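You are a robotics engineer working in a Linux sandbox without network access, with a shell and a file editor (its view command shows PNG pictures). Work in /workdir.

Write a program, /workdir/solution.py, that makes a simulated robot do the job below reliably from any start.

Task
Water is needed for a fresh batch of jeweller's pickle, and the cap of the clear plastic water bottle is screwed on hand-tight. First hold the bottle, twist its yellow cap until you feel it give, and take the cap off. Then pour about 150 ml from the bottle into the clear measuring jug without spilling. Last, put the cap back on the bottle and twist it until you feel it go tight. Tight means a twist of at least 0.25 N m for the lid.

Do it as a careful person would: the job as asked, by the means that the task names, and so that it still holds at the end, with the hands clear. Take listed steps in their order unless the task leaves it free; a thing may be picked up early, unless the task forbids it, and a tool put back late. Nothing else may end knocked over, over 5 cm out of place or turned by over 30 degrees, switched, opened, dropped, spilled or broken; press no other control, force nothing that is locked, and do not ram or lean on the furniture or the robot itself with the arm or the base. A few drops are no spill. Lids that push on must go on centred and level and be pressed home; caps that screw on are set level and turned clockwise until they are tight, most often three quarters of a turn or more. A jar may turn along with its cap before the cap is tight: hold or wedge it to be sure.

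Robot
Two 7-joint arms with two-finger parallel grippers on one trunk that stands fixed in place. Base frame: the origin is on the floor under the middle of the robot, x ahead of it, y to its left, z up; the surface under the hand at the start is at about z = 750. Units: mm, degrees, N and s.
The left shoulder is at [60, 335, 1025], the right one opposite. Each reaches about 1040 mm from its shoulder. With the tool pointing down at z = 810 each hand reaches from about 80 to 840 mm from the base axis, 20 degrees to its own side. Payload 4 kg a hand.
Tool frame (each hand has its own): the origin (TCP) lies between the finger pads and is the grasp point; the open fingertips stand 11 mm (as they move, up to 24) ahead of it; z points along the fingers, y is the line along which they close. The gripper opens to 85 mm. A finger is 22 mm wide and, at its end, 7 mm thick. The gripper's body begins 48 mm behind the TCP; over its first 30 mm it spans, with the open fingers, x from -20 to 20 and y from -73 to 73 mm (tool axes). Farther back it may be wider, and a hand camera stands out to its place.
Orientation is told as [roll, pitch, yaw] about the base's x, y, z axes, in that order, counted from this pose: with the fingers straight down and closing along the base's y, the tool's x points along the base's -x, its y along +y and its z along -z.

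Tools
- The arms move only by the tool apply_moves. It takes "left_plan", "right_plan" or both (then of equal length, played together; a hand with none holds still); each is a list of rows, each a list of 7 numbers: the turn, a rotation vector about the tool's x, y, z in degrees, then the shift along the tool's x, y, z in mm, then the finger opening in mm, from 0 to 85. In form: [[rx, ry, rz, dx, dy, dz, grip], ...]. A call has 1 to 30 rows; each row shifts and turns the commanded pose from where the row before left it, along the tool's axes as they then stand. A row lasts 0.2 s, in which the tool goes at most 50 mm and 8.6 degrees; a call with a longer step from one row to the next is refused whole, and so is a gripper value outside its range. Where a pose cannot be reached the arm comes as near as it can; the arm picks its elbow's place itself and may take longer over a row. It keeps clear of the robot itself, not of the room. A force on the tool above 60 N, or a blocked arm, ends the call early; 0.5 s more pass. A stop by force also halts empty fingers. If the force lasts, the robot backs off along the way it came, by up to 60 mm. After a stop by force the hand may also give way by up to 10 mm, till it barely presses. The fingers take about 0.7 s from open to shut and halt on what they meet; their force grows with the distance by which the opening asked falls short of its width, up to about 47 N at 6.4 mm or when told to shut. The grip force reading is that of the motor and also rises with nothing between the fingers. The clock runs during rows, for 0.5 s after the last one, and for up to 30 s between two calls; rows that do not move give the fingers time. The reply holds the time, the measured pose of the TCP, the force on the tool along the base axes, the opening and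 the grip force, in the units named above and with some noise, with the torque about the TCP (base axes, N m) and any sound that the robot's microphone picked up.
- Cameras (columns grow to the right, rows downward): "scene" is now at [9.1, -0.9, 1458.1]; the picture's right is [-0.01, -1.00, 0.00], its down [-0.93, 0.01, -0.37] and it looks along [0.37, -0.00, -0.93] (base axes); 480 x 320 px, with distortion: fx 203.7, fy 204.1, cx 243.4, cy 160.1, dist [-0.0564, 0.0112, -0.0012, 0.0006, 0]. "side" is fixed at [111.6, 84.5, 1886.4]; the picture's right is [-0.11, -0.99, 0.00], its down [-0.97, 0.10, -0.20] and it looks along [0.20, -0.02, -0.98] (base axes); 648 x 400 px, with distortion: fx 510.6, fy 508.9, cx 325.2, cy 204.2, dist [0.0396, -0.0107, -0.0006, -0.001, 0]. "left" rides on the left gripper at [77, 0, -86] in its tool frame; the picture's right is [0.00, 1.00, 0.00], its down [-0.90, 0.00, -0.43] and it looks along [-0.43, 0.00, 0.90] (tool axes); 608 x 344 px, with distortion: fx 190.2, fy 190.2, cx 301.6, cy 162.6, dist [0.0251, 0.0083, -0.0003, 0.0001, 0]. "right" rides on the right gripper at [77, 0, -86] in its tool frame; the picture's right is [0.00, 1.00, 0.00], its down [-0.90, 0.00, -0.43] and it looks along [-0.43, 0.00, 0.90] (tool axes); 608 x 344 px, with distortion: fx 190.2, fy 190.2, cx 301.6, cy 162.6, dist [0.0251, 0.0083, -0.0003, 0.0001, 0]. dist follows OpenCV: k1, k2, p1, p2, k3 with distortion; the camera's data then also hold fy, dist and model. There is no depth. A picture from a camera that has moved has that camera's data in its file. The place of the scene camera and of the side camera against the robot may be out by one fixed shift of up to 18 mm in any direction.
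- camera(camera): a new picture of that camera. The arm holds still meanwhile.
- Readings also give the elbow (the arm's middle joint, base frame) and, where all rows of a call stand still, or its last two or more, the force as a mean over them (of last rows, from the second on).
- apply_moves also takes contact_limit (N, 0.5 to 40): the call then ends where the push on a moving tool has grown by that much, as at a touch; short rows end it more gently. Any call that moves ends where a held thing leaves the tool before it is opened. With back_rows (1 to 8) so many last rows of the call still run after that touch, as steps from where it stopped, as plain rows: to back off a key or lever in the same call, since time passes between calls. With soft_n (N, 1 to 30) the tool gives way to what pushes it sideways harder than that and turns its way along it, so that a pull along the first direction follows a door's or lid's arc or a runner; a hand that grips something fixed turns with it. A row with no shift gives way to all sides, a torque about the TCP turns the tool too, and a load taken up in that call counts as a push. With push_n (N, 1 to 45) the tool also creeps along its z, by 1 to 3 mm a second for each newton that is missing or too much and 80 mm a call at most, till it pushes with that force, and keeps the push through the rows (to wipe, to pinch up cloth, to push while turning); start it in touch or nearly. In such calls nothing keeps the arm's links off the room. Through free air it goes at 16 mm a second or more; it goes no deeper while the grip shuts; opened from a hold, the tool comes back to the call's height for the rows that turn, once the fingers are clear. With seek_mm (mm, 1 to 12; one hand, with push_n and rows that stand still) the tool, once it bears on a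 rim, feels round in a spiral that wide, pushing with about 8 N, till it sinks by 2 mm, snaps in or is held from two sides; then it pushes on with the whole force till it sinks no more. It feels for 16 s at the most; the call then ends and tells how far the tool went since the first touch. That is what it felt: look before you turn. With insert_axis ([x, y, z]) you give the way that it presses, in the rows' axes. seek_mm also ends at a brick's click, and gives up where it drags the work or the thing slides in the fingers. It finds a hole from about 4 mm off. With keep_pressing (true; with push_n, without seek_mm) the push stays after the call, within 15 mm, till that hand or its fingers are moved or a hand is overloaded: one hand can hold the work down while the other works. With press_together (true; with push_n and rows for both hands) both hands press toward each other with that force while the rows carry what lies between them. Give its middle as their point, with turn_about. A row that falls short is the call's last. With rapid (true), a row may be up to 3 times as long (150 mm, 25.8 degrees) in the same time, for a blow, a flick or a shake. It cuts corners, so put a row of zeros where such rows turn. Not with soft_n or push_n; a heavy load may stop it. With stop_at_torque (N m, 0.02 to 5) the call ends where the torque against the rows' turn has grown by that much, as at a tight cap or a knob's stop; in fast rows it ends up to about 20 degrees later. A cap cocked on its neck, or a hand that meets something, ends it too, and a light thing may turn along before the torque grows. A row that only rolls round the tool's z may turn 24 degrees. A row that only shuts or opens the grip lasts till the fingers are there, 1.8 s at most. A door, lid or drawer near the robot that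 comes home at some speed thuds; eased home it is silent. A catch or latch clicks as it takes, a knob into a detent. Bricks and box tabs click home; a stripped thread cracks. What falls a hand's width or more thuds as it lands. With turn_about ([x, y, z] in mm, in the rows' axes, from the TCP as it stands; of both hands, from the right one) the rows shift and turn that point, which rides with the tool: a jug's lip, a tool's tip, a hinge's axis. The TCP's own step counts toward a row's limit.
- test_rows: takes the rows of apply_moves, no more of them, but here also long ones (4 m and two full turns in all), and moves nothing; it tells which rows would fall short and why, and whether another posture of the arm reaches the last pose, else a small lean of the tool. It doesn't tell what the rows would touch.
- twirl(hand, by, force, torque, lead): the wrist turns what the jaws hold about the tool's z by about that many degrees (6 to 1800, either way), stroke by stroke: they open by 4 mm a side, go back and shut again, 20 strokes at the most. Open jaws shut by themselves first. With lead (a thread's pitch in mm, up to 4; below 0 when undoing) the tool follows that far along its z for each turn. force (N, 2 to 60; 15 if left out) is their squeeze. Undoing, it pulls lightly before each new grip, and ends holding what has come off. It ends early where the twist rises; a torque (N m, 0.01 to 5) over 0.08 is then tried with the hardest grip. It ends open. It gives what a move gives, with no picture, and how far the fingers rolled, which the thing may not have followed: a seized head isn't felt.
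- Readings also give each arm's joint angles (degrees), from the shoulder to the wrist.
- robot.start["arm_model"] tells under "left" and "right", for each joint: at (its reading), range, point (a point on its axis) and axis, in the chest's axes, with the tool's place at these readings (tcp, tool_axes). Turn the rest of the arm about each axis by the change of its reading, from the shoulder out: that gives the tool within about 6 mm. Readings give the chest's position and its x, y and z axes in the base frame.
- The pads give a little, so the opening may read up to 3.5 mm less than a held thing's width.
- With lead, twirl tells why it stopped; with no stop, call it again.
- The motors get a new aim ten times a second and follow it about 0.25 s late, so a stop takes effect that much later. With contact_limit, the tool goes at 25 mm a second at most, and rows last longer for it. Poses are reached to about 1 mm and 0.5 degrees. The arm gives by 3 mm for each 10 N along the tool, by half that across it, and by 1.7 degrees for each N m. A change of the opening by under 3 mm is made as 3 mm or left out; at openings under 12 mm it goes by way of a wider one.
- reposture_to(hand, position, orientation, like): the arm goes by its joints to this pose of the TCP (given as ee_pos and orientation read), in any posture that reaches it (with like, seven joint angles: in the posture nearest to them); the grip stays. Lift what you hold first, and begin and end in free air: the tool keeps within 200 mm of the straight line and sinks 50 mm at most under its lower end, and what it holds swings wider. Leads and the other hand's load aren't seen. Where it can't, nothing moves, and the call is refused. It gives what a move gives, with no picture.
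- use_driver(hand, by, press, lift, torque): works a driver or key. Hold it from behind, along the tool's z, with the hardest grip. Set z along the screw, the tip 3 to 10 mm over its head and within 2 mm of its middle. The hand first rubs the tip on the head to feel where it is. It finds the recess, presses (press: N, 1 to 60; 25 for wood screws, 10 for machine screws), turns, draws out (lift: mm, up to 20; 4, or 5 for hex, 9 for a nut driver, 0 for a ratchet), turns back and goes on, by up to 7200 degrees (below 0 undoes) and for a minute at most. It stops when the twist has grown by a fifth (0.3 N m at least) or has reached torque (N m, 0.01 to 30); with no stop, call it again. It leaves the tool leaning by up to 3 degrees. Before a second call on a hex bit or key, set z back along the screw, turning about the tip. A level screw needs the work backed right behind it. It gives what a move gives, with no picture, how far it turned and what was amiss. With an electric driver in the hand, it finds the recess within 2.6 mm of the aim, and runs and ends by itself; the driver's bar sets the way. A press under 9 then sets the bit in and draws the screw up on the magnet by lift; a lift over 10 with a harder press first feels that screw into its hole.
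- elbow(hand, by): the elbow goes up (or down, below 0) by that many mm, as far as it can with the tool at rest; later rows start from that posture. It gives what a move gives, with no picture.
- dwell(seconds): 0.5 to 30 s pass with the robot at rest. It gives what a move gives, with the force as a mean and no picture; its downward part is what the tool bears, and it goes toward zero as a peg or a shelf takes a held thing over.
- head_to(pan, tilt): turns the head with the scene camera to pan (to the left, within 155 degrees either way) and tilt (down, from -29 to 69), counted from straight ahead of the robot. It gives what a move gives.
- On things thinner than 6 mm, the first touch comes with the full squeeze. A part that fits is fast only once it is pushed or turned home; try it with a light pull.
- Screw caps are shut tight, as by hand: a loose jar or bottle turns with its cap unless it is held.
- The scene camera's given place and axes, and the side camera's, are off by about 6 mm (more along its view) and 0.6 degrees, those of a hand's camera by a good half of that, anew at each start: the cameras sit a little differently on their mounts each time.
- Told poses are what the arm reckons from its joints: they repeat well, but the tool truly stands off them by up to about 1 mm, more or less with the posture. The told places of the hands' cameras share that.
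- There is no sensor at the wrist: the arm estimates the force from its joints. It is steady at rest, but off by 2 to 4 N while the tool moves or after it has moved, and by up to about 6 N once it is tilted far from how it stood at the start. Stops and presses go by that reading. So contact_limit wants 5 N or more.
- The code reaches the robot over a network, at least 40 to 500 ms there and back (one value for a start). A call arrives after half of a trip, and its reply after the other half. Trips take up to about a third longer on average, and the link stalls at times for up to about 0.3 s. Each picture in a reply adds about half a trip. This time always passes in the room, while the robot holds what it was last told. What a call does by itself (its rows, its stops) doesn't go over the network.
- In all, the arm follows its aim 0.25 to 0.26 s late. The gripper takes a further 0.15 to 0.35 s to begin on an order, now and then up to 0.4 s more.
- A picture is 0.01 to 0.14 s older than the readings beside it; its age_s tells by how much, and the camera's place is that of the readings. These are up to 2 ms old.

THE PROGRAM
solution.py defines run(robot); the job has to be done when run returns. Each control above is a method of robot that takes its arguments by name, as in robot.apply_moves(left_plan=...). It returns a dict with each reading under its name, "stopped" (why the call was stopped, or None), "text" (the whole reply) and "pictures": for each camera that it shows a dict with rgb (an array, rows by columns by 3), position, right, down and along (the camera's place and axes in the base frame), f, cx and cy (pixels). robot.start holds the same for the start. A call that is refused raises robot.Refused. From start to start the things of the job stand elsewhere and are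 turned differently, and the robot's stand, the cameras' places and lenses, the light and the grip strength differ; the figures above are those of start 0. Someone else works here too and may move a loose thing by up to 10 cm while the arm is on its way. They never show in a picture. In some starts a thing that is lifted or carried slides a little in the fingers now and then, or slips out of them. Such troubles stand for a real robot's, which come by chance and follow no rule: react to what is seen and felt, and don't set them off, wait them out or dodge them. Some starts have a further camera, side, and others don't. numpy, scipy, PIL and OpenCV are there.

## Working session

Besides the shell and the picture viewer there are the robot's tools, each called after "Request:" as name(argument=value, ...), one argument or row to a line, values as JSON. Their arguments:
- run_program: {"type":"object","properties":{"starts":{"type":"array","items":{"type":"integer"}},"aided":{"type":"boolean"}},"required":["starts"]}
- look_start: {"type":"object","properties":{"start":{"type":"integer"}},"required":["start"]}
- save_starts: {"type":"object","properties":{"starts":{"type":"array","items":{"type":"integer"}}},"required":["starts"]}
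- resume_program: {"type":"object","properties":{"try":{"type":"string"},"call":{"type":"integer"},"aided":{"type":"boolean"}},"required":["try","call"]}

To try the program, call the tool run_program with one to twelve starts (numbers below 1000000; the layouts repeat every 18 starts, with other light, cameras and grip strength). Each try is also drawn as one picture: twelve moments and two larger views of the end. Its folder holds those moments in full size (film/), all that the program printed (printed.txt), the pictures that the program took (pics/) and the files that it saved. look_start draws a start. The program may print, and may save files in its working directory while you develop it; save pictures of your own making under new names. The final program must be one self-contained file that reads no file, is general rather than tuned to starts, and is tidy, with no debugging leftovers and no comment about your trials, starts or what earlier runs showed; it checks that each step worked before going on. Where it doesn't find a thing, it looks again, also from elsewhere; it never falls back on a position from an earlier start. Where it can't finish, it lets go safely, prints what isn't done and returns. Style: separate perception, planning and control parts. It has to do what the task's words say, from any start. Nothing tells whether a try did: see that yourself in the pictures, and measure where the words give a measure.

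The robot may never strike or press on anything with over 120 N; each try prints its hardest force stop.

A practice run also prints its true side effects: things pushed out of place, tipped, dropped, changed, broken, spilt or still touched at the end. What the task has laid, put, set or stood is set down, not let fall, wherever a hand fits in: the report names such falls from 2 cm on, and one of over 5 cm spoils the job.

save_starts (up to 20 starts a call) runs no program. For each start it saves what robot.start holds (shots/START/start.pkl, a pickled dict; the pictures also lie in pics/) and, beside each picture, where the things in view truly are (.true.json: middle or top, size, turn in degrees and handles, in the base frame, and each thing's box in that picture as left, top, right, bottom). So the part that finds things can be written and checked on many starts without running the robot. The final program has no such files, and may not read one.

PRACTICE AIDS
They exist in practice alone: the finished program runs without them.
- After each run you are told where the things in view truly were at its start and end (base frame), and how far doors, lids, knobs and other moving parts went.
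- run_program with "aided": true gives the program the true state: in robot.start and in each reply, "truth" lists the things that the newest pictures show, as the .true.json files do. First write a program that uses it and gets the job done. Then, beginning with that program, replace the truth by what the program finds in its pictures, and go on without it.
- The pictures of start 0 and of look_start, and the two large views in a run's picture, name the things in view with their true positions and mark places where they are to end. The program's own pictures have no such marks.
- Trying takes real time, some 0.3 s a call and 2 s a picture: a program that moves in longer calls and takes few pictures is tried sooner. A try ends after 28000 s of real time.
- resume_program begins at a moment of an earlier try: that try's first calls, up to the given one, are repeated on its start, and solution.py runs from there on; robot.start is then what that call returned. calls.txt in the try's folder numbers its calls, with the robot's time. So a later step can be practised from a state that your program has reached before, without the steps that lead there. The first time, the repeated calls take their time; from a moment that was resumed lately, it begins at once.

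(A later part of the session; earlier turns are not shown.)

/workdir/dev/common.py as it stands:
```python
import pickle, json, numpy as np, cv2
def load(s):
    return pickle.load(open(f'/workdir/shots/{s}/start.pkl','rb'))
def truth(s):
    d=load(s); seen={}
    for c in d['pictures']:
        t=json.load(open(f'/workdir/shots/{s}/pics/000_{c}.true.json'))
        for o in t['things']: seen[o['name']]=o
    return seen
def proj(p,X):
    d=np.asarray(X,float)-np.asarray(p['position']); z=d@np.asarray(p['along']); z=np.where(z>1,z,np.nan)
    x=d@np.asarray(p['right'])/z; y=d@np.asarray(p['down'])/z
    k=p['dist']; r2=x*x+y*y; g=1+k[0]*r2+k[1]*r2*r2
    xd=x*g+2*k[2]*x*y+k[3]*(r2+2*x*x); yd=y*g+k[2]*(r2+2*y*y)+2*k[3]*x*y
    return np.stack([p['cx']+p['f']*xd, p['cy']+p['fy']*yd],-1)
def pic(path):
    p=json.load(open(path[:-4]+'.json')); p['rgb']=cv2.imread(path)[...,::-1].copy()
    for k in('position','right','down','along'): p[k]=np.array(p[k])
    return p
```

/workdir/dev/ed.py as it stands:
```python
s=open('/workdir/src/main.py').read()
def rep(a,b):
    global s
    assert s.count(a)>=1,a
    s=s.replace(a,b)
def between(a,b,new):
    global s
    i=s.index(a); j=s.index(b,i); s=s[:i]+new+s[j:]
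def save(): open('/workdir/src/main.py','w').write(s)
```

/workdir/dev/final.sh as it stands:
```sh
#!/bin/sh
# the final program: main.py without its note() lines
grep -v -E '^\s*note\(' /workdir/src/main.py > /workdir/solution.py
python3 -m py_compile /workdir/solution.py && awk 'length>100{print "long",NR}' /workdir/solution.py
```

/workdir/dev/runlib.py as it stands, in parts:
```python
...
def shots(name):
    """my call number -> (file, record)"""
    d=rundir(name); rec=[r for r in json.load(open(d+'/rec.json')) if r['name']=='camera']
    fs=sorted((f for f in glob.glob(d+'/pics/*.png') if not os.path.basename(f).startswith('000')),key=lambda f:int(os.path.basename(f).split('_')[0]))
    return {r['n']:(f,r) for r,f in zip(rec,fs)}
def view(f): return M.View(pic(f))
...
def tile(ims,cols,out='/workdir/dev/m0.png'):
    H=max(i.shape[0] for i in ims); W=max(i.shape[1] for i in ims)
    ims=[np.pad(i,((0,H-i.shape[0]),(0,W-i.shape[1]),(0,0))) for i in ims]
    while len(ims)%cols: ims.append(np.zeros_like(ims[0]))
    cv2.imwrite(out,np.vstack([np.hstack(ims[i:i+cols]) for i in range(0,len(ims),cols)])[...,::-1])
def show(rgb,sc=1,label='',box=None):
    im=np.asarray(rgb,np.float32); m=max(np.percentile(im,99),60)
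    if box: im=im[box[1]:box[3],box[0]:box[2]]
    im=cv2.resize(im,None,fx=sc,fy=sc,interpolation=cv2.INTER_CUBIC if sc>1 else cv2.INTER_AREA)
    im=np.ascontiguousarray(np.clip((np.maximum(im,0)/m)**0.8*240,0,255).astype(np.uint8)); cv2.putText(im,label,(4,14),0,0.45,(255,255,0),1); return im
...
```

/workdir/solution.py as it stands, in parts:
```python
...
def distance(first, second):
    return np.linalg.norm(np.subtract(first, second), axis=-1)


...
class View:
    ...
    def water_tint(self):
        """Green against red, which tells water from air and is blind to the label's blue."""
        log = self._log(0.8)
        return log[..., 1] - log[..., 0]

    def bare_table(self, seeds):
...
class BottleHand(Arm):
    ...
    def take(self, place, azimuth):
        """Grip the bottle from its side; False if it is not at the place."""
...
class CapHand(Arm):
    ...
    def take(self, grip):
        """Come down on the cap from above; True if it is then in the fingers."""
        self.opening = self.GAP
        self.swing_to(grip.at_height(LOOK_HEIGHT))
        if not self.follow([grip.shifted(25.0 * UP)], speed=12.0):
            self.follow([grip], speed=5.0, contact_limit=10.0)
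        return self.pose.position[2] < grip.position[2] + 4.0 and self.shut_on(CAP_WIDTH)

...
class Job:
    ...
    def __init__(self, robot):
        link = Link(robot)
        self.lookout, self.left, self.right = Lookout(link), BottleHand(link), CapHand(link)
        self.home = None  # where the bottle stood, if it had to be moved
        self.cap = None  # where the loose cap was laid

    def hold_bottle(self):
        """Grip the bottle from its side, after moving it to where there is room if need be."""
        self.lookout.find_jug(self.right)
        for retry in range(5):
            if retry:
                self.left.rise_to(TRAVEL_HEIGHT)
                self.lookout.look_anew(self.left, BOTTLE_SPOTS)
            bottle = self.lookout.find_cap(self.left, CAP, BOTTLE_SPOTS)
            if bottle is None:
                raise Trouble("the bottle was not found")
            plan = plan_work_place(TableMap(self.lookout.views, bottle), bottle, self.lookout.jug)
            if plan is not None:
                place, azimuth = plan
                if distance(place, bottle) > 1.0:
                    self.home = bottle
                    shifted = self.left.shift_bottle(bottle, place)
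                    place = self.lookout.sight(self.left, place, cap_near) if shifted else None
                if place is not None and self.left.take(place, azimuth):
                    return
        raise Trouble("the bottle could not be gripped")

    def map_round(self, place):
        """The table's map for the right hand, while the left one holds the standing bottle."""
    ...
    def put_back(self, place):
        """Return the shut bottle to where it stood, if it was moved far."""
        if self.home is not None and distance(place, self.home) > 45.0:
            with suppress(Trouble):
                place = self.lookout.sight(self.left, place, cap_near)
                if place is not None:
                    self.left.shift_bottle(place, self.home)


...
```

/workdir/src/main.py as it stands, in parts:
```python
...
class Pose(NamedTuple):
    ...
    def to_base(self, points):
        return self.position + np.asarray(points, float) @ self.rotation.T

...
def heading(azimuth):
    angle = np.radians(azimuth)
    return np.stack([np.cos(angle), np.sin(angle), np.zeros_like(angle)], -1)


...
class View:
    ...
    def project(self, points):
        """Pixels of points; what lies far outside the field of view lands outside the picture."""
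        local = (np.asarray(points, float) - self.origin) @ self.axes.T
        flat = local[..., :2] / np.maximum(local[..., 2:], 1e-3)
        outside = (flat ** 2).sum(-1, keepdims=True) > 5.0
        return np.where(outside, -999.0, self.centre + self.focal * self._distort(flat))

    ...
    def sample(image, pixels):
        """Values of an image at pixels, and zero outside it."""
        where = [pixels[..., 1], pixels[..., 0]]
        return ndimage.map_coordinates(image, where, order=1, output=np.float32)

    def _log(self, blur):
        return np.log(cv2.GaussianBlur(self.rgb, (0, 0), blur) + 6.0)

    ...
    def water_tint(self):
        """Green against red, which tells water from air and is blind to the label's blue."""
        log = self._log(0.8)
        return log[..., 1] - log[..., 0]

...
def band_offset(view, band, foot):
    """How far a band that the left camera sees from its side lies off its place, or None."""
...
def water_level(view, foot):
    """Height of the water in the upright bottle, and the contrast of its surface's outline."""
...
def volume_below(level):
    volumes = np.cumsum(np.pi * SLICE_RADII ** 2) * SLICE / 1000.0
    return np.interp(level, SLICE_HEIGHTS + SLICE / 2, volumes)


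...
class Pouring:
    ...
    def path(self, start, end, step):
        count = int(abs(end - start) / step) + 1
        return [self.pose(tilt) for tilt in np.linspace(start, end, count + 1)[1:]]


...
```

View /workdir/dev/m1.png

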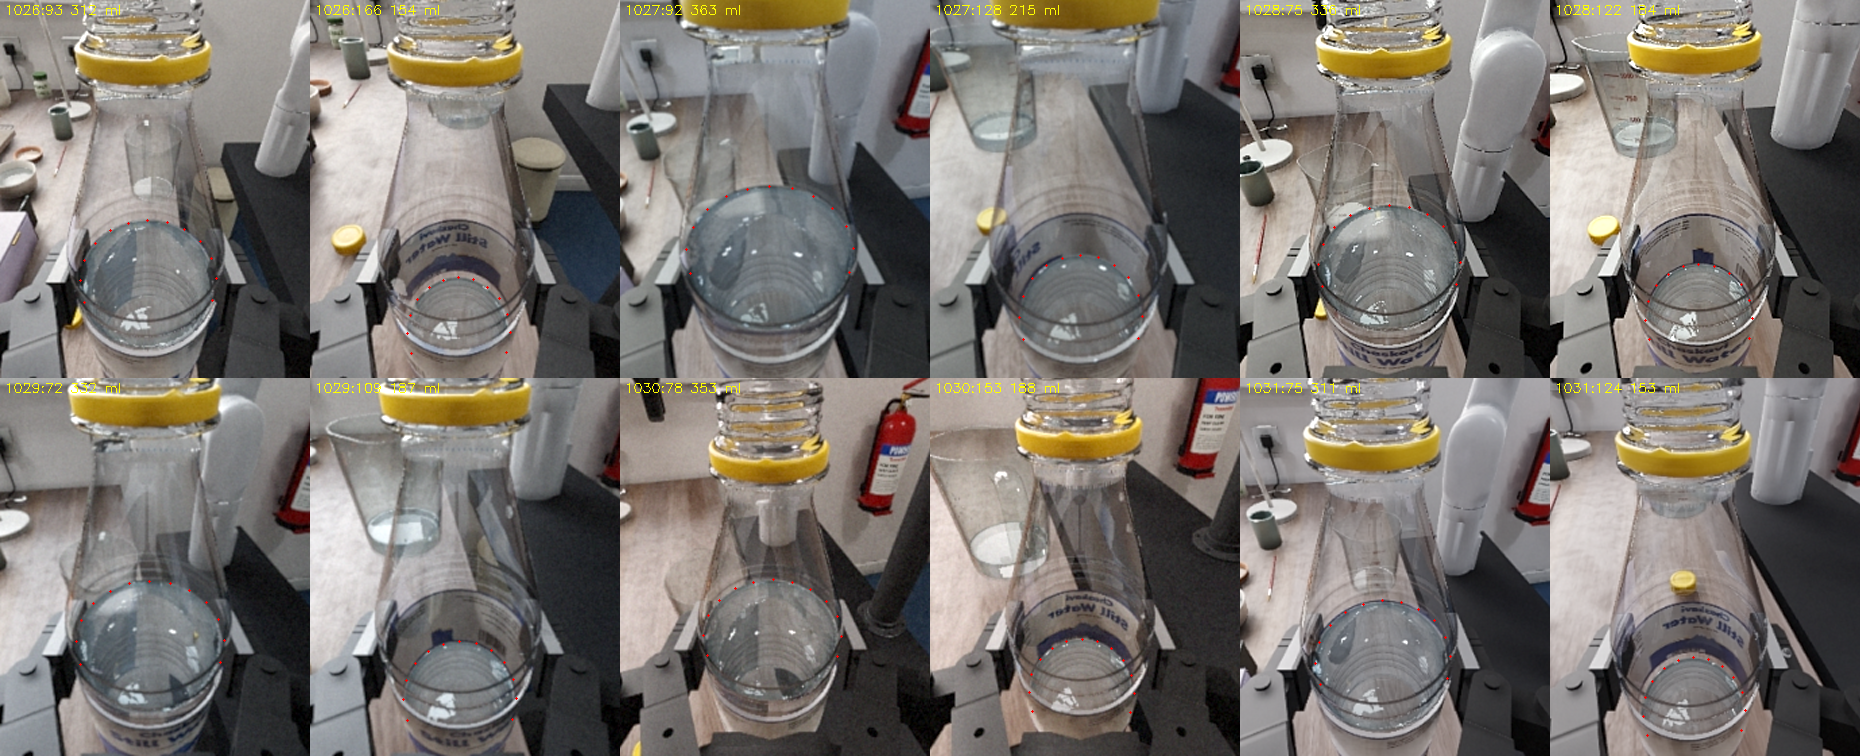

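View /workdir/runs/019_start1021/film.png

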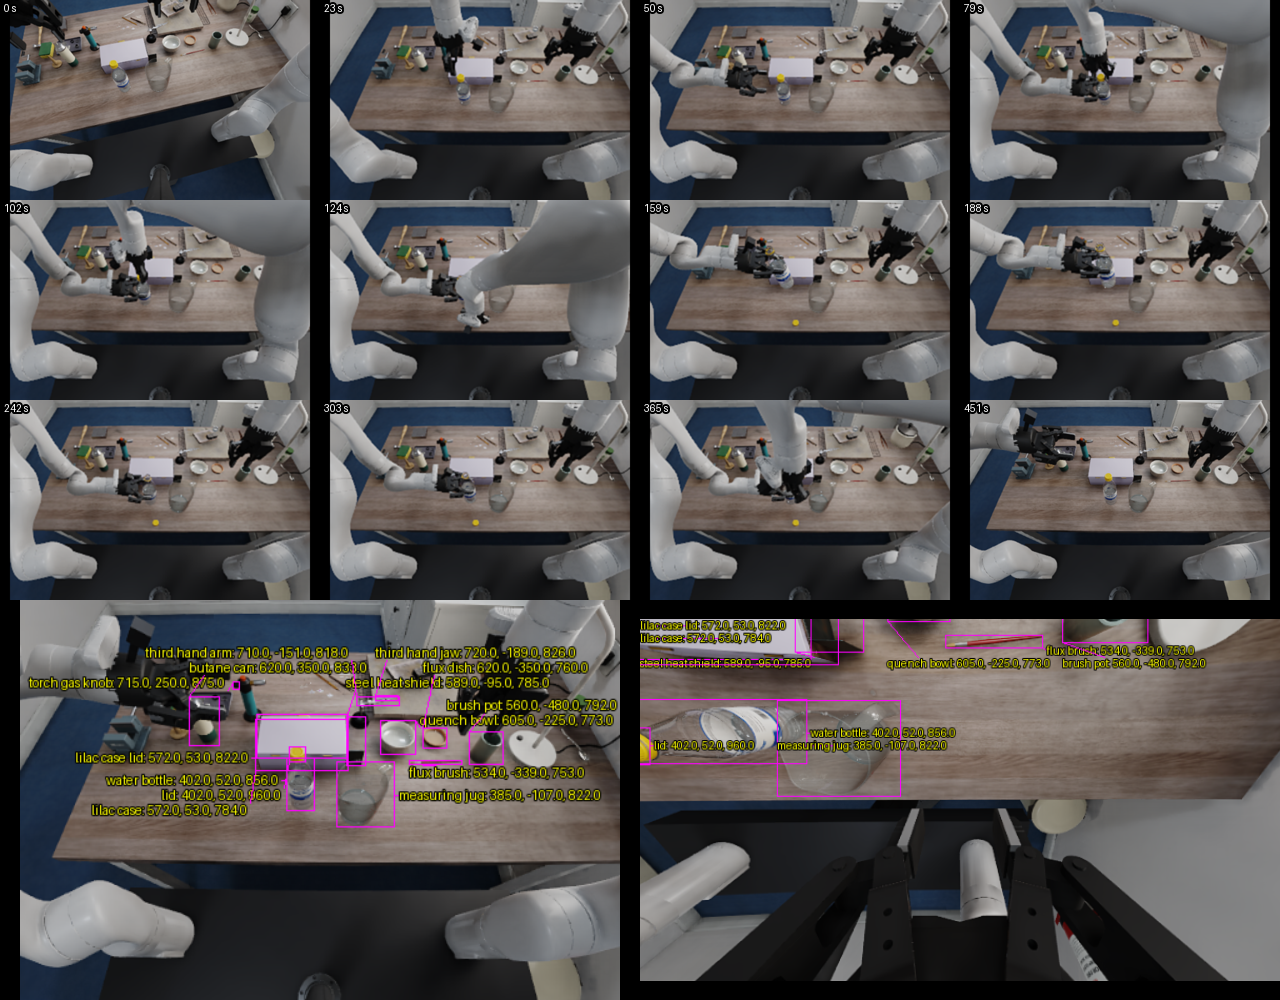

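```bash
cd /workdir/dev; cat > sl.py <<'EOF'
import sys,glob,os,numpy as np,cv2
from runlib import *
M.note=lambda *a:None
def hand_pose(v):
    T=np.array([[0,1,0],[-0.90,0,-0.43],[-0.43,0,0.90]],float); T/=np.linalg.norm(T,axis=1,keepdims=True)
    R=v.axes.T@T
    u,_,w=np.linalg.svd(R); R=u@w
    return M.Pose(v.origin-R@np.array([77,0,-86.]),R)
for d in sorted(glob.glob('/workdir/runs/%s_*'%sys.argv[1])):
    res=[]
    for f in sorted(glob.glob(d+'/pics/*_left.png'),key=lambda f:int(os.path.basename(f).split('_')[0])):
        v=view(f); p=hand_pose(v)
        if abs(p.rotation[2,2]+np.sin(np.radians(15)))>0.05: continue
        foot=p.to_base(M.FOOT_IN_TOOL)
        off=M.band_offset(v,M.RING,foot)
        if off is None or np.linalg.norm(off)>40: continue
        o=off@p.rotation
        res.append('%s%s(%.0f,%.0f)'%(os.path.basename(f).split('_')[0],'^' if foot[2]>770 else '',o[0],o[2]))
    print(d[-4:],' '.join(res))
EOF
python3 sl.py 018; echo; python3 sl.py 019
```

```text
1008 043(-4,27) 086(-0,-3) 091^(-0,-3) 095^(-0,-2) 108^(-0,-4) 121^(0,-2) 127(-0,-2)
1009 043(-3,28) 085(1,-1) 091^(1,-0) 095^(1,-0) 108^(1,-1) 121^(1,-1) 127(0,-3)
1010 068(-2,5) 074^(-4,3) 078^(-4,4) 091^(-5,2) 097(-4,2) 102(-3,2) 107(-3,5) 110(-3,5) 115^(-6,6) 119^(-8,5) 131^(-9,-3) 137(-9,-2) 141(-3,-3) 146(-2,6) 149(-2,6)
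1011 024(1,30) 068(5,1) 074^(5,2) 078^(5,2) 092^(5,2) 105^(5,1) 111(5,-1)
1012 072(-3,7) 078^(-3,8) 082^(-3,8) 095^(-3,8) 108^(-3,8) 114(-3,7)
1013 024(-5,33) 070(-3,3) 075^(-3,5) 079^(-3,4) 093^(-3,5) 106^(-7,1) 112(-7,1) 117(-2,1) 122(-3,3) 124(-3,2)
1014 047(-2,33) 091(3,5) 097^(3,5) 101^(3,4) 114^(3,5) 127^(3,4) 133(3,4)
1015 024(-0,30) 070(3,2) 075^(3,2) 079^(3,3) 093^(3,3) 106^(3,2) 112(3,2)
1016 047(-1,27) 091(2,-2) 097^(2,-1) 102^(2,-1) 115^(2,-2) 128^(2,-1) 135(2,-2)
1017 043(5,38) 086(4,7) 092^(3,6) 097^(-8,4) 110^(-10,2) 117(-11,4) 122(7,17) 127(4,7) 129(4,7) 135^(-4,4) 140^(-21,-4) 147^(-22,1) 151(4,6) 156(3,7) 161^(-6,4) 166^(-10,-1) 173(-9,2) 177(5,10) 182(4,7) 187^(4,6) 191^(-1,4) 203^(-1,8) 209(-0,14) 214(0,-8) 219(4,7) 221(4,7)
1018 024(-3,28) 070(-0,-2) 076^(-0,-2) 081^(-0,-2) 094^(-0,-3) 108^(0,-1) 115(-1,-5) 120(0,-6) 125(-0,-3)
1019 044(-3,34) 087(1,7) 093^(1,7) 097^(1,7) 110^(1,7) 123^(1,7) 129(1,7)

1020 024(-3,32) 069(0,3) 074^(0,3) 078^(0,3) 091^(-6,-5) 098(-6,-6) 102(1,2) 108(0,4) 110(0,4) 116^(0,4) 119^(0,5) 131^(0,5) 137(0,4)
1021 024(6,33) 070(5,1) 076^(-15,12) 079^(-15,11) 085^(-15,13) 090(11,21) 096(4,0) 101^(-7,-6) 104^(-8,-5) 117^(-8,-5) 123(-7,-5) 128(5,1) 133(4,0) 135(4,0) 141^(0,-2) 144^(-6,-4) 156^(-6,-4) 162(-12,-6) 166(5,-0) 172(4,0) 174(4,0)
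1022 082(-4,7) 087^(-4,8) 091^(-4,8) 104^(-4,9) 117^(-4,7) 123(-4,8)
1023 024(-1,33) 069(3,5) 075^(-11,-5) 079^(-11,3) 085(-11,3) 090(7,15) 096(4,7) 100^(4,8) 104^(4,8) 117^(4,8) 130^(4,7) 136(-2,4) 141(3,4) 146(4,9)
1024 043(-3,27) 085(1,-2) 090^(-2,-2) 094^(-6,-6) 106^(-13,-16) 112(-13,-17) 117(-0,-6) 122(1,-2) 124(1,-2) 129^(1,-2) 133^(1,-2) 144^(1,-2) 150(-4,5) 154(-3,-17) 160(0,-3)
1025 047(-3,31) 089(1,2) 094^(1,3) 099^(1,3) 112^(-0,-2) 119(-0,-1) 124(-0,-1) 129(-0,3) 131(-0,3) 137^(-0,3) 141^(-10,-4) 153^(-13,-15) 160(-13,-15) 164(0,-4) 170(1,1) 172(1,1)
1026 044(-6,32) 087(-3,3) 093^(-3,3) 097^(-8,2) 110^(-13,-5) 116(-13,-8) 120(-3,-3) 126(-3,4) 128(-3,4) 133^(-12,0) 137^(-13,-1) 149^(-13,-1) 154(-15,-9) 159(-2,4) 164(-3,3) 166(-3,3)
1027 043(1,25) 086(6,-4) 092^(6,-4) 096^(6,-3) 109^(6,-3) 122^(6,-3) 128(6,-3)
1028 024(-4,34) 070(-1,5) 075^(-1,5) 079^(-1,5) 092^(-1,4) 106^(-1,4) 112(-2,2) 116(-2,1) 122(-1,5)
1029 024(-1,29) 066(3,-0) 072^(4,1) 076^(3,0) 090^(3,1) 103^(3,-0) 109(4,0)
1030 072(-2,8) 078^(-7,10) 082^(-7,10) 095^(-8,7) 101(-9,6) 106(-2,5) 111(-2,9) 113(-2,9) 119^(-2,9) 123^(-2,8) 135^(-2,9) 148^(-2,9) 153(-2,8)
1031 024(-7,33) 070(-4,3) 075^(-4,4) 079^(-4,4) 092^(-4,4) 106^(-9,-0) 112(-10,5) 116(-6,-5) 122(-5,4) 124(-5,4)
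```

```bash
cd /workdir/dev; cat > lv2.py <<'EOF'
import sys,glob,os,numpy as np,cv2
from runlib import *
from scipy import ndimage
M.note=lambda *a:None
def hand_pose(v):
    T=np.array([[0,1,0],[-0.90,0,-0.43],[-0.43,0,0.90]],float); T/=np.linalg.norm(T,axis=1,keepdims=True)
    R=v.axes.T@T
    u,_,w=np.linalg.svd(R); R=u@w
    return M.Pose(v.origin-R@np.array([77,0,-86.]),R)
def get(run,n):
    f=glob.glob('/workdir/runs/*start%s/pics/%03d_left.png'%(run,n))[-1]
    v=view(f); p=hand_pose(v); foot=p.to_base(M.FOOT_IN_TOOL); off=M.band_offset(v,M.RING,foot)
    return v,p,foot,off
if __name__=='__main__':
    ims=[];ims2=[]
    for a in sys.argv[1:]:
        run,n=a.split(':'); v,p,foot,off=get(run,int(n)); foot=foot+off
        lv,c=M.water_level(v,foot)
        box=(225,130,385,300); sc=2
        im=show(v.rgb,sc,'%s %.0f ml %.3f'%(a,M.volume_below(lv),c),box)
        t=v.water_tint[box[1]:box[3],box[0]:box[2]]; t=t-np.median(t)
        t=cv2.resize(np.clip(128+t*700,0,255).astype(np.uint8),None,fx=sc,fy=sc,interpolation=cv2.INTER_CUBIC); t=np.dstack([t]*3).copy()
        away=foot-v.origin
        arc=M.heading(np.degrees(np.arctan2(away[1],away[0]))+np.arange(-120,121,20.))
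        rad=np.interp(lv,M.INSIDE_HEIGHTS,M.INSIDE_RADII)
        for q in v.project(foot+lv*M.UP+rad*arc):
            for i in (im,t): cv2.circle(i,(int((q[0]+.5-box[0])*sc),int((q[1]+.5-box[1])*sc)),1,(255,0,0),-1)
        ims.append(im); ims2.append(t)
    tile(ims+ims2,len(ims))
EOF
python3 lv2.py 1030:135 1030:148 1020:116 1020:119 1020:91
```

```text
(no output)
```

View /workdir/dev/m0.png

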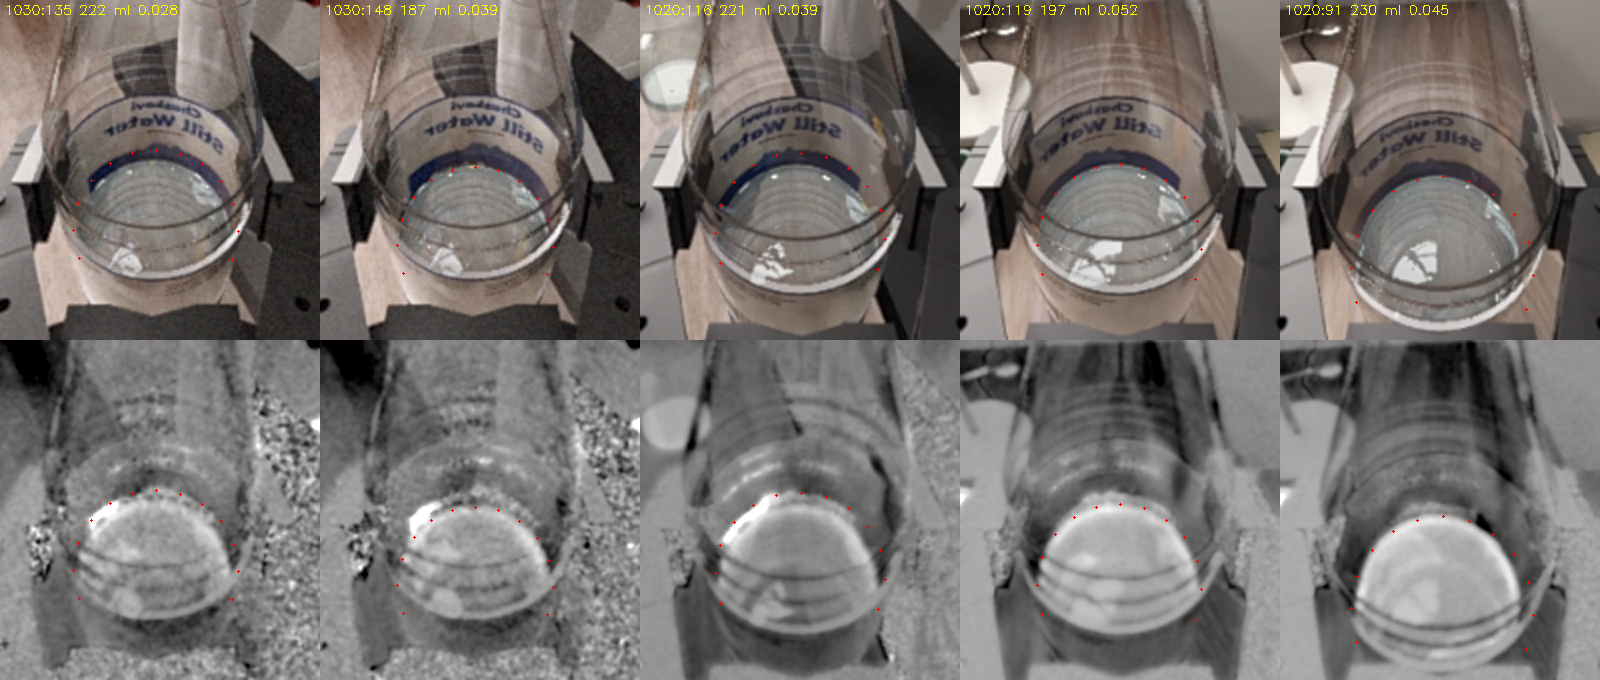

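```bash
cd /workdir/dev; cat > lv3.py <<'EOF'
from lv2 import *
import pickle
data=[]
for d in sorted(glob.glob('/workdir/runs/01[5-9]_*')):
    if not os.path.exists(d+'/calls.txt'): continue
    calls=[l.split()[-1] for l in open(d+'/calls.txt') if l.strip()]
    phase=[];k=0
    for c in calls:
        if c=='dwell': k+=1
        if c=='camera': phase.append(k)
    fs=sorted((f for f in glob.glob(d+'/pics/*.png') if not os.path.basename(f).startswith('000')),key=lambda f:int(os.path.basename(f).split('_')[0]))
    if len(fs)!=len(phase): print('skip',d,len(fs),len(phase)); continue
    ring=None
    for f,ph in zip(fs,phase):
        if not f.endswith('left.png'): continue
        v=view(f); p=hand_pose(v)
        if abs(p.rotation[2,2]+np.sin(np.radians(15)))>0.05: continue
        foot=p.to_base(M.FOOT_IN_TOOL); off=M.band_offset(v,M.RING,foot)
        if off is None or np.linalg.norm(off)>22: continue
        if ring is None: ring=off@p.rotation
        s=off@p.rotation-ring
        data.append(dict(run=os.path.basename(d).replace('_start',':'),f=f,phase=ph,foot=foot+off,slide=s,good=np.hypot(s[0]/1.4,s[2]/3)<1.3))
pickle.dump(data,open('lv.pkl','wb'))
print(len(data),sum(x['good'] for x in data))
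EOF
python3 lv3.py
cat > lv4.py <<'EOF'
from lv2 import *
import pickle
data=[x for x in pickle.load(open('lv.pkl','rb')) if x['good']]
levels=np.arange(15.,175.,.5)
def profile(view,foot,img):
    away = foot - view.origin
    arc = M.heading(np.degrees(np.arctan2(away[1], away[0])) + np.arange(-125.0, 126.0, 5.0))
    radii = np.interp(levels, M.INSIDE_HEIGHTS, M.INSIDE_RADII)
    rims = foot + levels[:, None, None] * M.UP + radii[:, None, None] * arc
    pixels = view.project(rims)
    outward = view.project(rims + arc) - pixels
    outward /= np.linalg.norm(outward, axis=-1, keepdims=True) + 1e-9
    step = sum(-np.sign(margin) / 2 * view.sample(img, pixels + margin * outward) for margin in (-2.0, -1.0, 1.0, 2.0))
    return ndimage.gaussian_filter1d(np.clip(step, -0.08, 0.08).mean(-1), 2.0)
def feats(v):
    L=v._log(0.8); gr=L[...,1]-L[...,0]; bg=L[...,2]-L[...,1]
    med=np.median(bg[130:260,260:345])
    out={'k0':gr}
    for k in (0.1,0.2,0.35): out['k%g'%k]=gr-k*bg
    for k in (0.3,0.6): out['r%g'%k]=gr-k*np.maximum(bg-med-0.1,0)
    return out
if __name__=='__main__':
    for x in data:
        v=view(x['f']); x['prof']={k:profile(v,x['foot'],im) for k,im in feats(v).items()}
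    pickle.dump(data,open('lv_prof.pkl','wb'))
    keys=list(data[0]['prof']); print(keys)
    for x in data:
        vols=[M.volume_below(levels[np.argmax(x['prof'][k])]) for k in keys]
        if np.ptp(vols)>7: print(x['run'],x['phase'],os.path.basename(x['f'])[:3],' '.join('%.0f(%.3f)'%(a,x['prof'][k].max()) for a,k in zip(vols,keys)))
    for k in keys: print(k,np.percentile([x['prof'][k].max() for x in data],[0,5,25,50]).round(3))
EOF
python3 lv4.py
```

```text
skip /workdir/runs/016_start9 13 49
skip /workdir/runs/017_start11 2 37
287 198
['k0', 'k0.1', 'k0.2', 'k0.35', 'r0.3', 'r0.6']
018:1008 1 108 223(0.042) 222(0.038) 219(0.036) 209(0.041) 215(0.038) 211(0.048)
019:1020 1 116 221(0.039) 192(0.032) 194(0.039) 194(0.048) 195(0.041) 197(0.056)
019:1030 2 135 222(0.028) 198(0.033) 199(0.038) 199(0.044) 199(0.040) 201(0.049)
k0 [0.028 0.042 0.053 0.057]
k0.1 [0.032 0.042 0.053 0.057]
k0.2 [0.034 0.043 0.052 0.057]
k0.35 [0.033 0.042 0.051 0.056]
r0.3 [0.035 0.045 0.054 0.058]
r0.6 [0.035 0.046 0.054 0.059]
```

```bash
cd /workdir/dev; cat > lv5.py <<'EOF'
import lv4
from lv4 import *
import collections
def feats(v):
    L=v._log(0.8); gr=L[...,1]-L[...,0]; bg=L[...,2]-L[...,1]
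    med=np.median(bg[130:260,260:345]); medall=np.median(bg)
    out={'k0':gr}
    for k in (0.35,0.5,0.7): out['k%g'%k]=gr-k*bg
    for k in (0.6,1.0): out['r%g'%k]=gr-k*np.maximum(bg-med-0.1,0)
    for k in (0.6,1.0): out['a%g'%k]=gr-k*np.maximum(bg-medall-0.15,0)
    for k in (0.6,): out['f%g'%k]=gr-k*np.maximum(bg-0.1,0)
    return out
for x in data:
    v=view(x['f']); x['prof']={k:profile(v,x['foot'],im) for k,im in feats(v).items()}
keys=list(data[0]['prof'])
groups=collections.defaultdict(list)
for x in data: groups[x['run'],x['phase']].append(x)
for k in keys:
    mar=[];spread=[];bias=[];con=[]
    for g in groups.values():
        vs=[M.volume_below(levels[np.argmax(x['prof'][k])]) for x in g]
        if len(g)>1: spread.append(np.ptp(vs))
        for x,vv in zip(g,vs):
            p=x['prof'][k]; i=np.argmax(p); far=abs(levels-levels[i])>6
            mar.append(p[far].max()/p[i]); con.append(p[i])
            bias.append(vv-M.volume_below(levels[np.argmax(x['prof']['k0'])]))
    print('%-6s'%k,'rival',np.percentile(mar,[50,90,97,100]).round(2),'spread',np.percentile(spread,[50,90,100]).round(1),'bias',np.percentile(bias,[3,10,50,90,100]).round(1),'contrast',np.percentile(con,[0,5,50]).round(3))
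for key,g in groups.items():
    vs=[M.volume_below(levels[np.argmax(x['prof']['r0.6'])]) for x in g]
    if np.ptp(vs)>7: print(key,[(os.path.basename(x['f'])[:3],round(a),x['slide'].round(1)[[0,2]].tolist()) for x,a in zip(g,vs)])
EOF
python3 lv5.py
```

```text
k0     rival [0.3  0.53 0.67 0.99] spread [ 1.4 15.3 24. ] bias [0. 0. 0. 0. 0.] contrast [0.028 0.042 0.057]
k0.35  rival [0.28 0.58 0.75 0.83] spread [ 1.4 15.3 22.6] bias [-4.2 -1.4  0.   1.4  4.2] contrast [0.033 0.042 0.056]
k0.5   rival [0.29 0.69 0.9  0.95] spread [ 1.4 15.3 28.3] bias [-5.7 -2.8  0.   1.4 12.7] contrast [0.032 0.041 0.055]
k0.7   rival [0.34 0.82 0.9  0.99] spread [ 1.4 15.6 21.2] bias [-5.7 -2.8  0.   2.8 21.2] contrast [0.03  0.038 0.054]
r0.6   rival [0.28 0.51 0.61 0.79] spread [ 1.4 15.3 21.2] bias [-3.  -1.4  0.   1.4  4.2] contrast [0.035 0.046 0.059]
r1     rival [0.28 0.59 0.7  0.9 ] spread [ 1.4 15.3 19.8] bias [-4.2 -1.4  0.   1.4  2.8] contrast [0.035 0.046 0.059]
a0.6   rival [0.28 0.46 0.59 0.67] spread [ 1.4 15.6 21.2] bias [-1.4  0.   0.   0.4  4.2] contrast [0.035 0.046 0.058]
a1     rival [0.28 0.5  0.61 0.76] spread [ 1.4 15.3 19.8] bias [-2.8  0.   0.   0.4  2.8] contrast [0.035 0.046 0.058]
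f0.6   rival [0.27 0.48 0.67 0.92] spread [ 1.4 15.3 22.6] bias [-4.2 -1.4  0.   1.4  4.2] contrast [0.035 0.046 0.059]
('015:1', 2) [('160', 230, [0.7, -0.4]), ('166', 216, [-0.0, -0.3]), ('168', 216, [-0.0, -0.3])]
('015:11', 2) [('133', 150, [0.2, -3.8]), ('138', 134, [-0.1, -0.0]), ('140', 134, [-0.1, 0.3])]
('015:9', 0) [('084', 322, [0.0, 0.0]), ('096', 332, [0.3, -3.1]), ('102', 324, [-0.1, -0.5])]
('015:9', 2) [('176', 178, [0.2, -2.9]), ('182', 160, [0.3, 1.0]), ('184', 160, [0.3, 1.0])]
('018:1010', 1) [('102', 208, [-1.5, -2.2]), ('107', 194, [-0.6, 0.8]), ('110', 195, [-0.7, 0.7])]
('018:1011', 2) [('105', 120, [-0.1, 0.5]), ('111', 131, [-0.8, -2.2])]
('018:1013', 2) [('117', 219, [0.6, -2.3]), ('122', 208, [0.2, -0.6]), ('124', 208, [0.2, -0.9])]
('018:1017', 1) [('127', 209, [-0.0, -0.1]), ('129', 209, [-0.0, -0.2]), ('151', 221, [0.6, -0.5]), ('156', 208, [-0.3, -0.0]), ('182', 209, [0.4, -0.2]), ('187', 209, [0.4, -0.2])]
('018:1018', 2) [('108', 136, [0.2, 0.5]), ('115', 148, [-0.9, -2.7]), ('120', 150, [0.4, -3.6]), ('125', 134, [0.1, -0.9])]
('019:1020', 1) [('102', 212, [0.4, -1.7]), ('108', 198, [-0.2, 0.7]), ('110', 197, [-0.1, 0.8]), ('116', 197, [-0.1, 1.1]), ('119', 197, [-0.0, 1.4])]
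('019:1021', 1) [('128', 252, [0.1, 0.0]), ('133', 240, [-1.2, -0.8]), ('135', 240, [-1.2, -0.8])]
('019:1021', 2) [('166', 215, [-0.2, -1.3]), ('172', 201, [-1.0, -0.6]), ('174', 201, [-1.0, -0.6])]
('019:1023', 2) [('130', 143, [0.6, 1.8]), ('141', 164, [0.3, -1.7]), ('146', 151, [0.5, 3.2])]
('019:1026', 2) [('159', 170, [1.1, 0.6]), ('164', 156, [-0.2, 0.3]), ('166', 154, [-0.2, 0.3])]
('019:1028', 2) [('106', 189, [-0.1, -0.4]), ('112', 194, [-1.2, -2.1]), ('116', 201, [-0.6, -3.5]), ('122', 184, [0.5, 0.9])]
('019:1030', 1) [('106', 259, [0.2, -3.6]), ('111', 247, [0.2, 0.5]), ('113', 247, [0.2, 0.5]), ('119', 247, [0.0, 0.8]), ('123', 249, [-0.4, -0.0])]
```

```bash
cd /workdir/src && cat > /tmp/e.py <<'EOF'
from ed import *
rep('''        """Green against red, which tells water from air and is blind to the label's blue."""
        log = self._log(0.8)
        return log[..., 1] - log[..., 0]
''','''        """Green against red, which tells water from air, less the label's strong blue."""
        red, green, blue = np.moveaxis(self._log(0.8), -1, 0)
        label = np.maximum(blue - green - np.median(blue - green) - 0.15, 0.0)
        return green - red - 0.6 * label
''')
rep('''        self.home = None  # where the bottle stood, if it had to be moved
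''','''        self.home = None  # where the bottle stood before a hand moved it
''')
rep('''                if place is not None and self.left.take(place, azimuth):
                    return
''','''                if place is not None and self.left.take(place, azimuth):
                    if self.home is None:
                        self.home = place
                    return
''')
rep('''        if self.home is not None and distance(place, self.home) > 45.0:
''','''        if distance(place, self.home) > 40.0:
''')
save()
EOF
PYTHONPATH=../dev python3 /tmp/e.py && cd /workdir && sh dev/final.sh; grep -c "note" solution.py; diff dev/final_019.py solution.py; cp solution.py dev/final_020.py; cd dev && timeout 500 python3 mock.py 2>&1 | cut -c1-170 | tail -60; python3 lev.py 019 | cut -c1-200 | sed -n '1p;11p'
```

```text
0
256,258c256,259
<         """Green against red, which tells water from air and is blind to the label's blue."""
<         log = self._log(0.8)
<         return log[..., 1] - log[..., 0]
---
>         """Green against red, which tells water from air, less the label's strong blue."""
>         red, green, blue = np.moveaxis(self._log(0.8), -1, 0)
>         label = np.maximum(blue - green - np.median(blue - green) - 0.15, 0.0)
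>         return green - red - 0.6 * label
1321c1322
<         self.home = None  # where the bottle stood, if it had to be moved
---
>         self.home = None  # where the bottle stood before a hand moved it
1341a1343,1344
>                     if self.home is None:
>                         self.home = place
1452c1455
<         if self.home is not None and distance(place, self.home) > 45.0:
---
>         if distance(place, self.home) > 40.0:
The cap went tight after 279 degrees.
{} calls 130 jug 146 spilt 0 cap on 279 foot [300. 150. 750.] hands [(1130, 85), (1080, 46)] unfired []
Poured about 146 ml.
The cap went tight after 279 degrees.
{'shift': 1} calls 160 jug 146 spilt 0 cap on 279 foot [300. 150. 750.] hands [(1050, 60), (1080, 46)] unfired []
Poured about 146 ml.
The cap went tight after 279 degrees.
{'bottle_moved': 1} calls 147 jug 146 spilt 0 cap on 279 foot [330. 100. 750.] hands [(1130, 85), (1080, 46)] unfired []
Poured about 146 ml.
The cap went tight after 279 degrees.
{'jug_moved': 1} calls 154 jug 146 spilt 0 cap on 279 foot [300. 150. 750.] hands [(1130, 85), (1080, 46)] unfired []
Poured about 146 ml.
The cap went tight after 279 degrees.
{'jug_moved': 2} calls 154 jug 146 spilt 0 cap on 279 foot [300. 150. 750.] hands [(1130, 85), (1080, 46)] unfired []
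Poured about 146 ml.
The cap went tight after 279 degrees.
{'bottle_slide': 1} calls 153 jug 146 spilt 0 cap on 279 foot [300. 150. 750.] hands [(1130, 85), (1080, 46)] unfired []
Poured about 146 ml.
The cap went tight after 279 degrees.
{'bottle_slide': 5} calls 153 jug 146 spilt 0 cap on 279 foot [300. 150. 750.] hands [(1130, 85), (1080, 46)] unfired []
Poured about 146 ml.
The cap went tight after 279 degrees.
{'cap_slide': 1, 'rim': 1} calls 135 jug 146 spilt 0 cap on 279 foot [300. 150. 750.] hands [(1130, 85), (1080, 46)] unfired []
Poured about 150 ml.
The cap went tight after 279 degrees.
{'blind': 9} calls 146 jug 141 spilt 0 cap on 279 foot [300. 150. 750.] hands [(1130, 85), (1080, 46)] unfired ['blind']
Poured about 146 ml.
The cap went tight after 279 degrees.
{'cocked': 1} calls 186 jug 146 spilt 0 cap on 279 foot [300. 150. 750.] hands [(1130, 85), (1080, 46)] unfired []
Poured about 146 ml.
The cap went tight after 279 degrees.
{'cap_drop': 1} calls 131 jug 146 spilt 0 cap on 279 foot [300. 150. 750.] hands [(1130, 85), (1080, 46)] unfired []
Poured about 146 ml.
The cap went tight after 279 degrees.
{'cap_drop_late': 1} calls 149 jug 146 spilt 0 cap on 279 foot [300. 150. 750.] hands [(1130, 85), (1080, 46)] unfired []
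Poured about 146 ml.
The cap went tight after 279 degrees.
{'cap_slide_far': 2} calls 152 jug 146 spilt 0 cap on 279 foot [300. 150. 750.] hands [(1130, 85), (1080, 46)] unfired []
Poured about 146 ml.
The cap went tight after 279 degrees.
{'no_rest': 1} calls 116 jug 146 spilt 0 cap on 279 foot [300. 150. 750.] hands [(1130, 85), (1080, 46)] unfired ['no_rest']
Poured about 146 ml.
Not done: screwing the cap on (the cap did not go on straight)
{'cap_drop': 1, 'cap_upside_down': 1} calls 344 jug 146 spilt 0 cap table 0 foot [300. 150. 750.] hands [(1130, 85), (1080, 46)] unfired []
Poured about 146 ml.
The cap went tight after 279 degrees.
{'bottle_out': 1} calls 143 jug 146 spilt 0 cap on 279 foot [300. 144. 750.] hands [(1130, 85), (1080, 46)] unfired []
Poured about 146 ml.
The cap went tight after 279 degrees.
{'bottle_out': 2} calls 156 jug 146 spilt 0 cap on 279 foot [300. 138. 750.] hands [(1130, 85), (1080, 46)] unfired []
Poured about 146 ml.
The cap went tight after 279 degrees.
{'bottle_out_late': 1} calls 144 jug 146 spilt 0 cap on 279 foot [300. 144. 750.] hands [(1130, 85), (1080, 46)] unfired []
Not done: pouring the water (the left hand did not get to [ 441. -210.  990.])
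Not done: screwing the cap on (the bottle has slipped out of the fingers)
{'bottle_lost': 1} calls 65 jug 0 spilt 0 cap table -120 foot [ 374. -210.  750.] hands [(1130, 85), (1080, 46)] unfired []
Not done: taking the cap off, pouring and capping (the jug was not found)
{'no_jug': 1} calls 30 jug 0 spilt 0 cap on 270 foot [300. 150. 750.] hands [(1141, 85), (1080, 46)] unfired ['no_jug']
Not done: taking the cap off, pouring and capping (the bottle was not found)
{'no_bottle': 1} calls 20 jug 0 spilt 0 cap on 270 foot [300. 150. 750.] hands [(1130, 85), (1080, 46)] unfired ['no_bottle']
1020 69:300(0.05) 74:^301(0.06) 78:^301(0.06) 91:^230(0.05) 98:230(0.04) 102:212(0.06) 108:198(0.06) 110:198(0.06) 116:^198(0.05) 119:^197(0.06) 131:^143(0.06) 137:146(0.05)
1030 72:352(0.06) 78:^353(0.05) 82:^353(0.06) 95:^254(0.05) 101:256(0.06) 106:259(0.06) 111:247(0.06) 113:247(0.06) 119:^247(0.06) 123:^249(0.06) 135:^202(0.05) 148:^189(0.05) 153:189(0.05)
```

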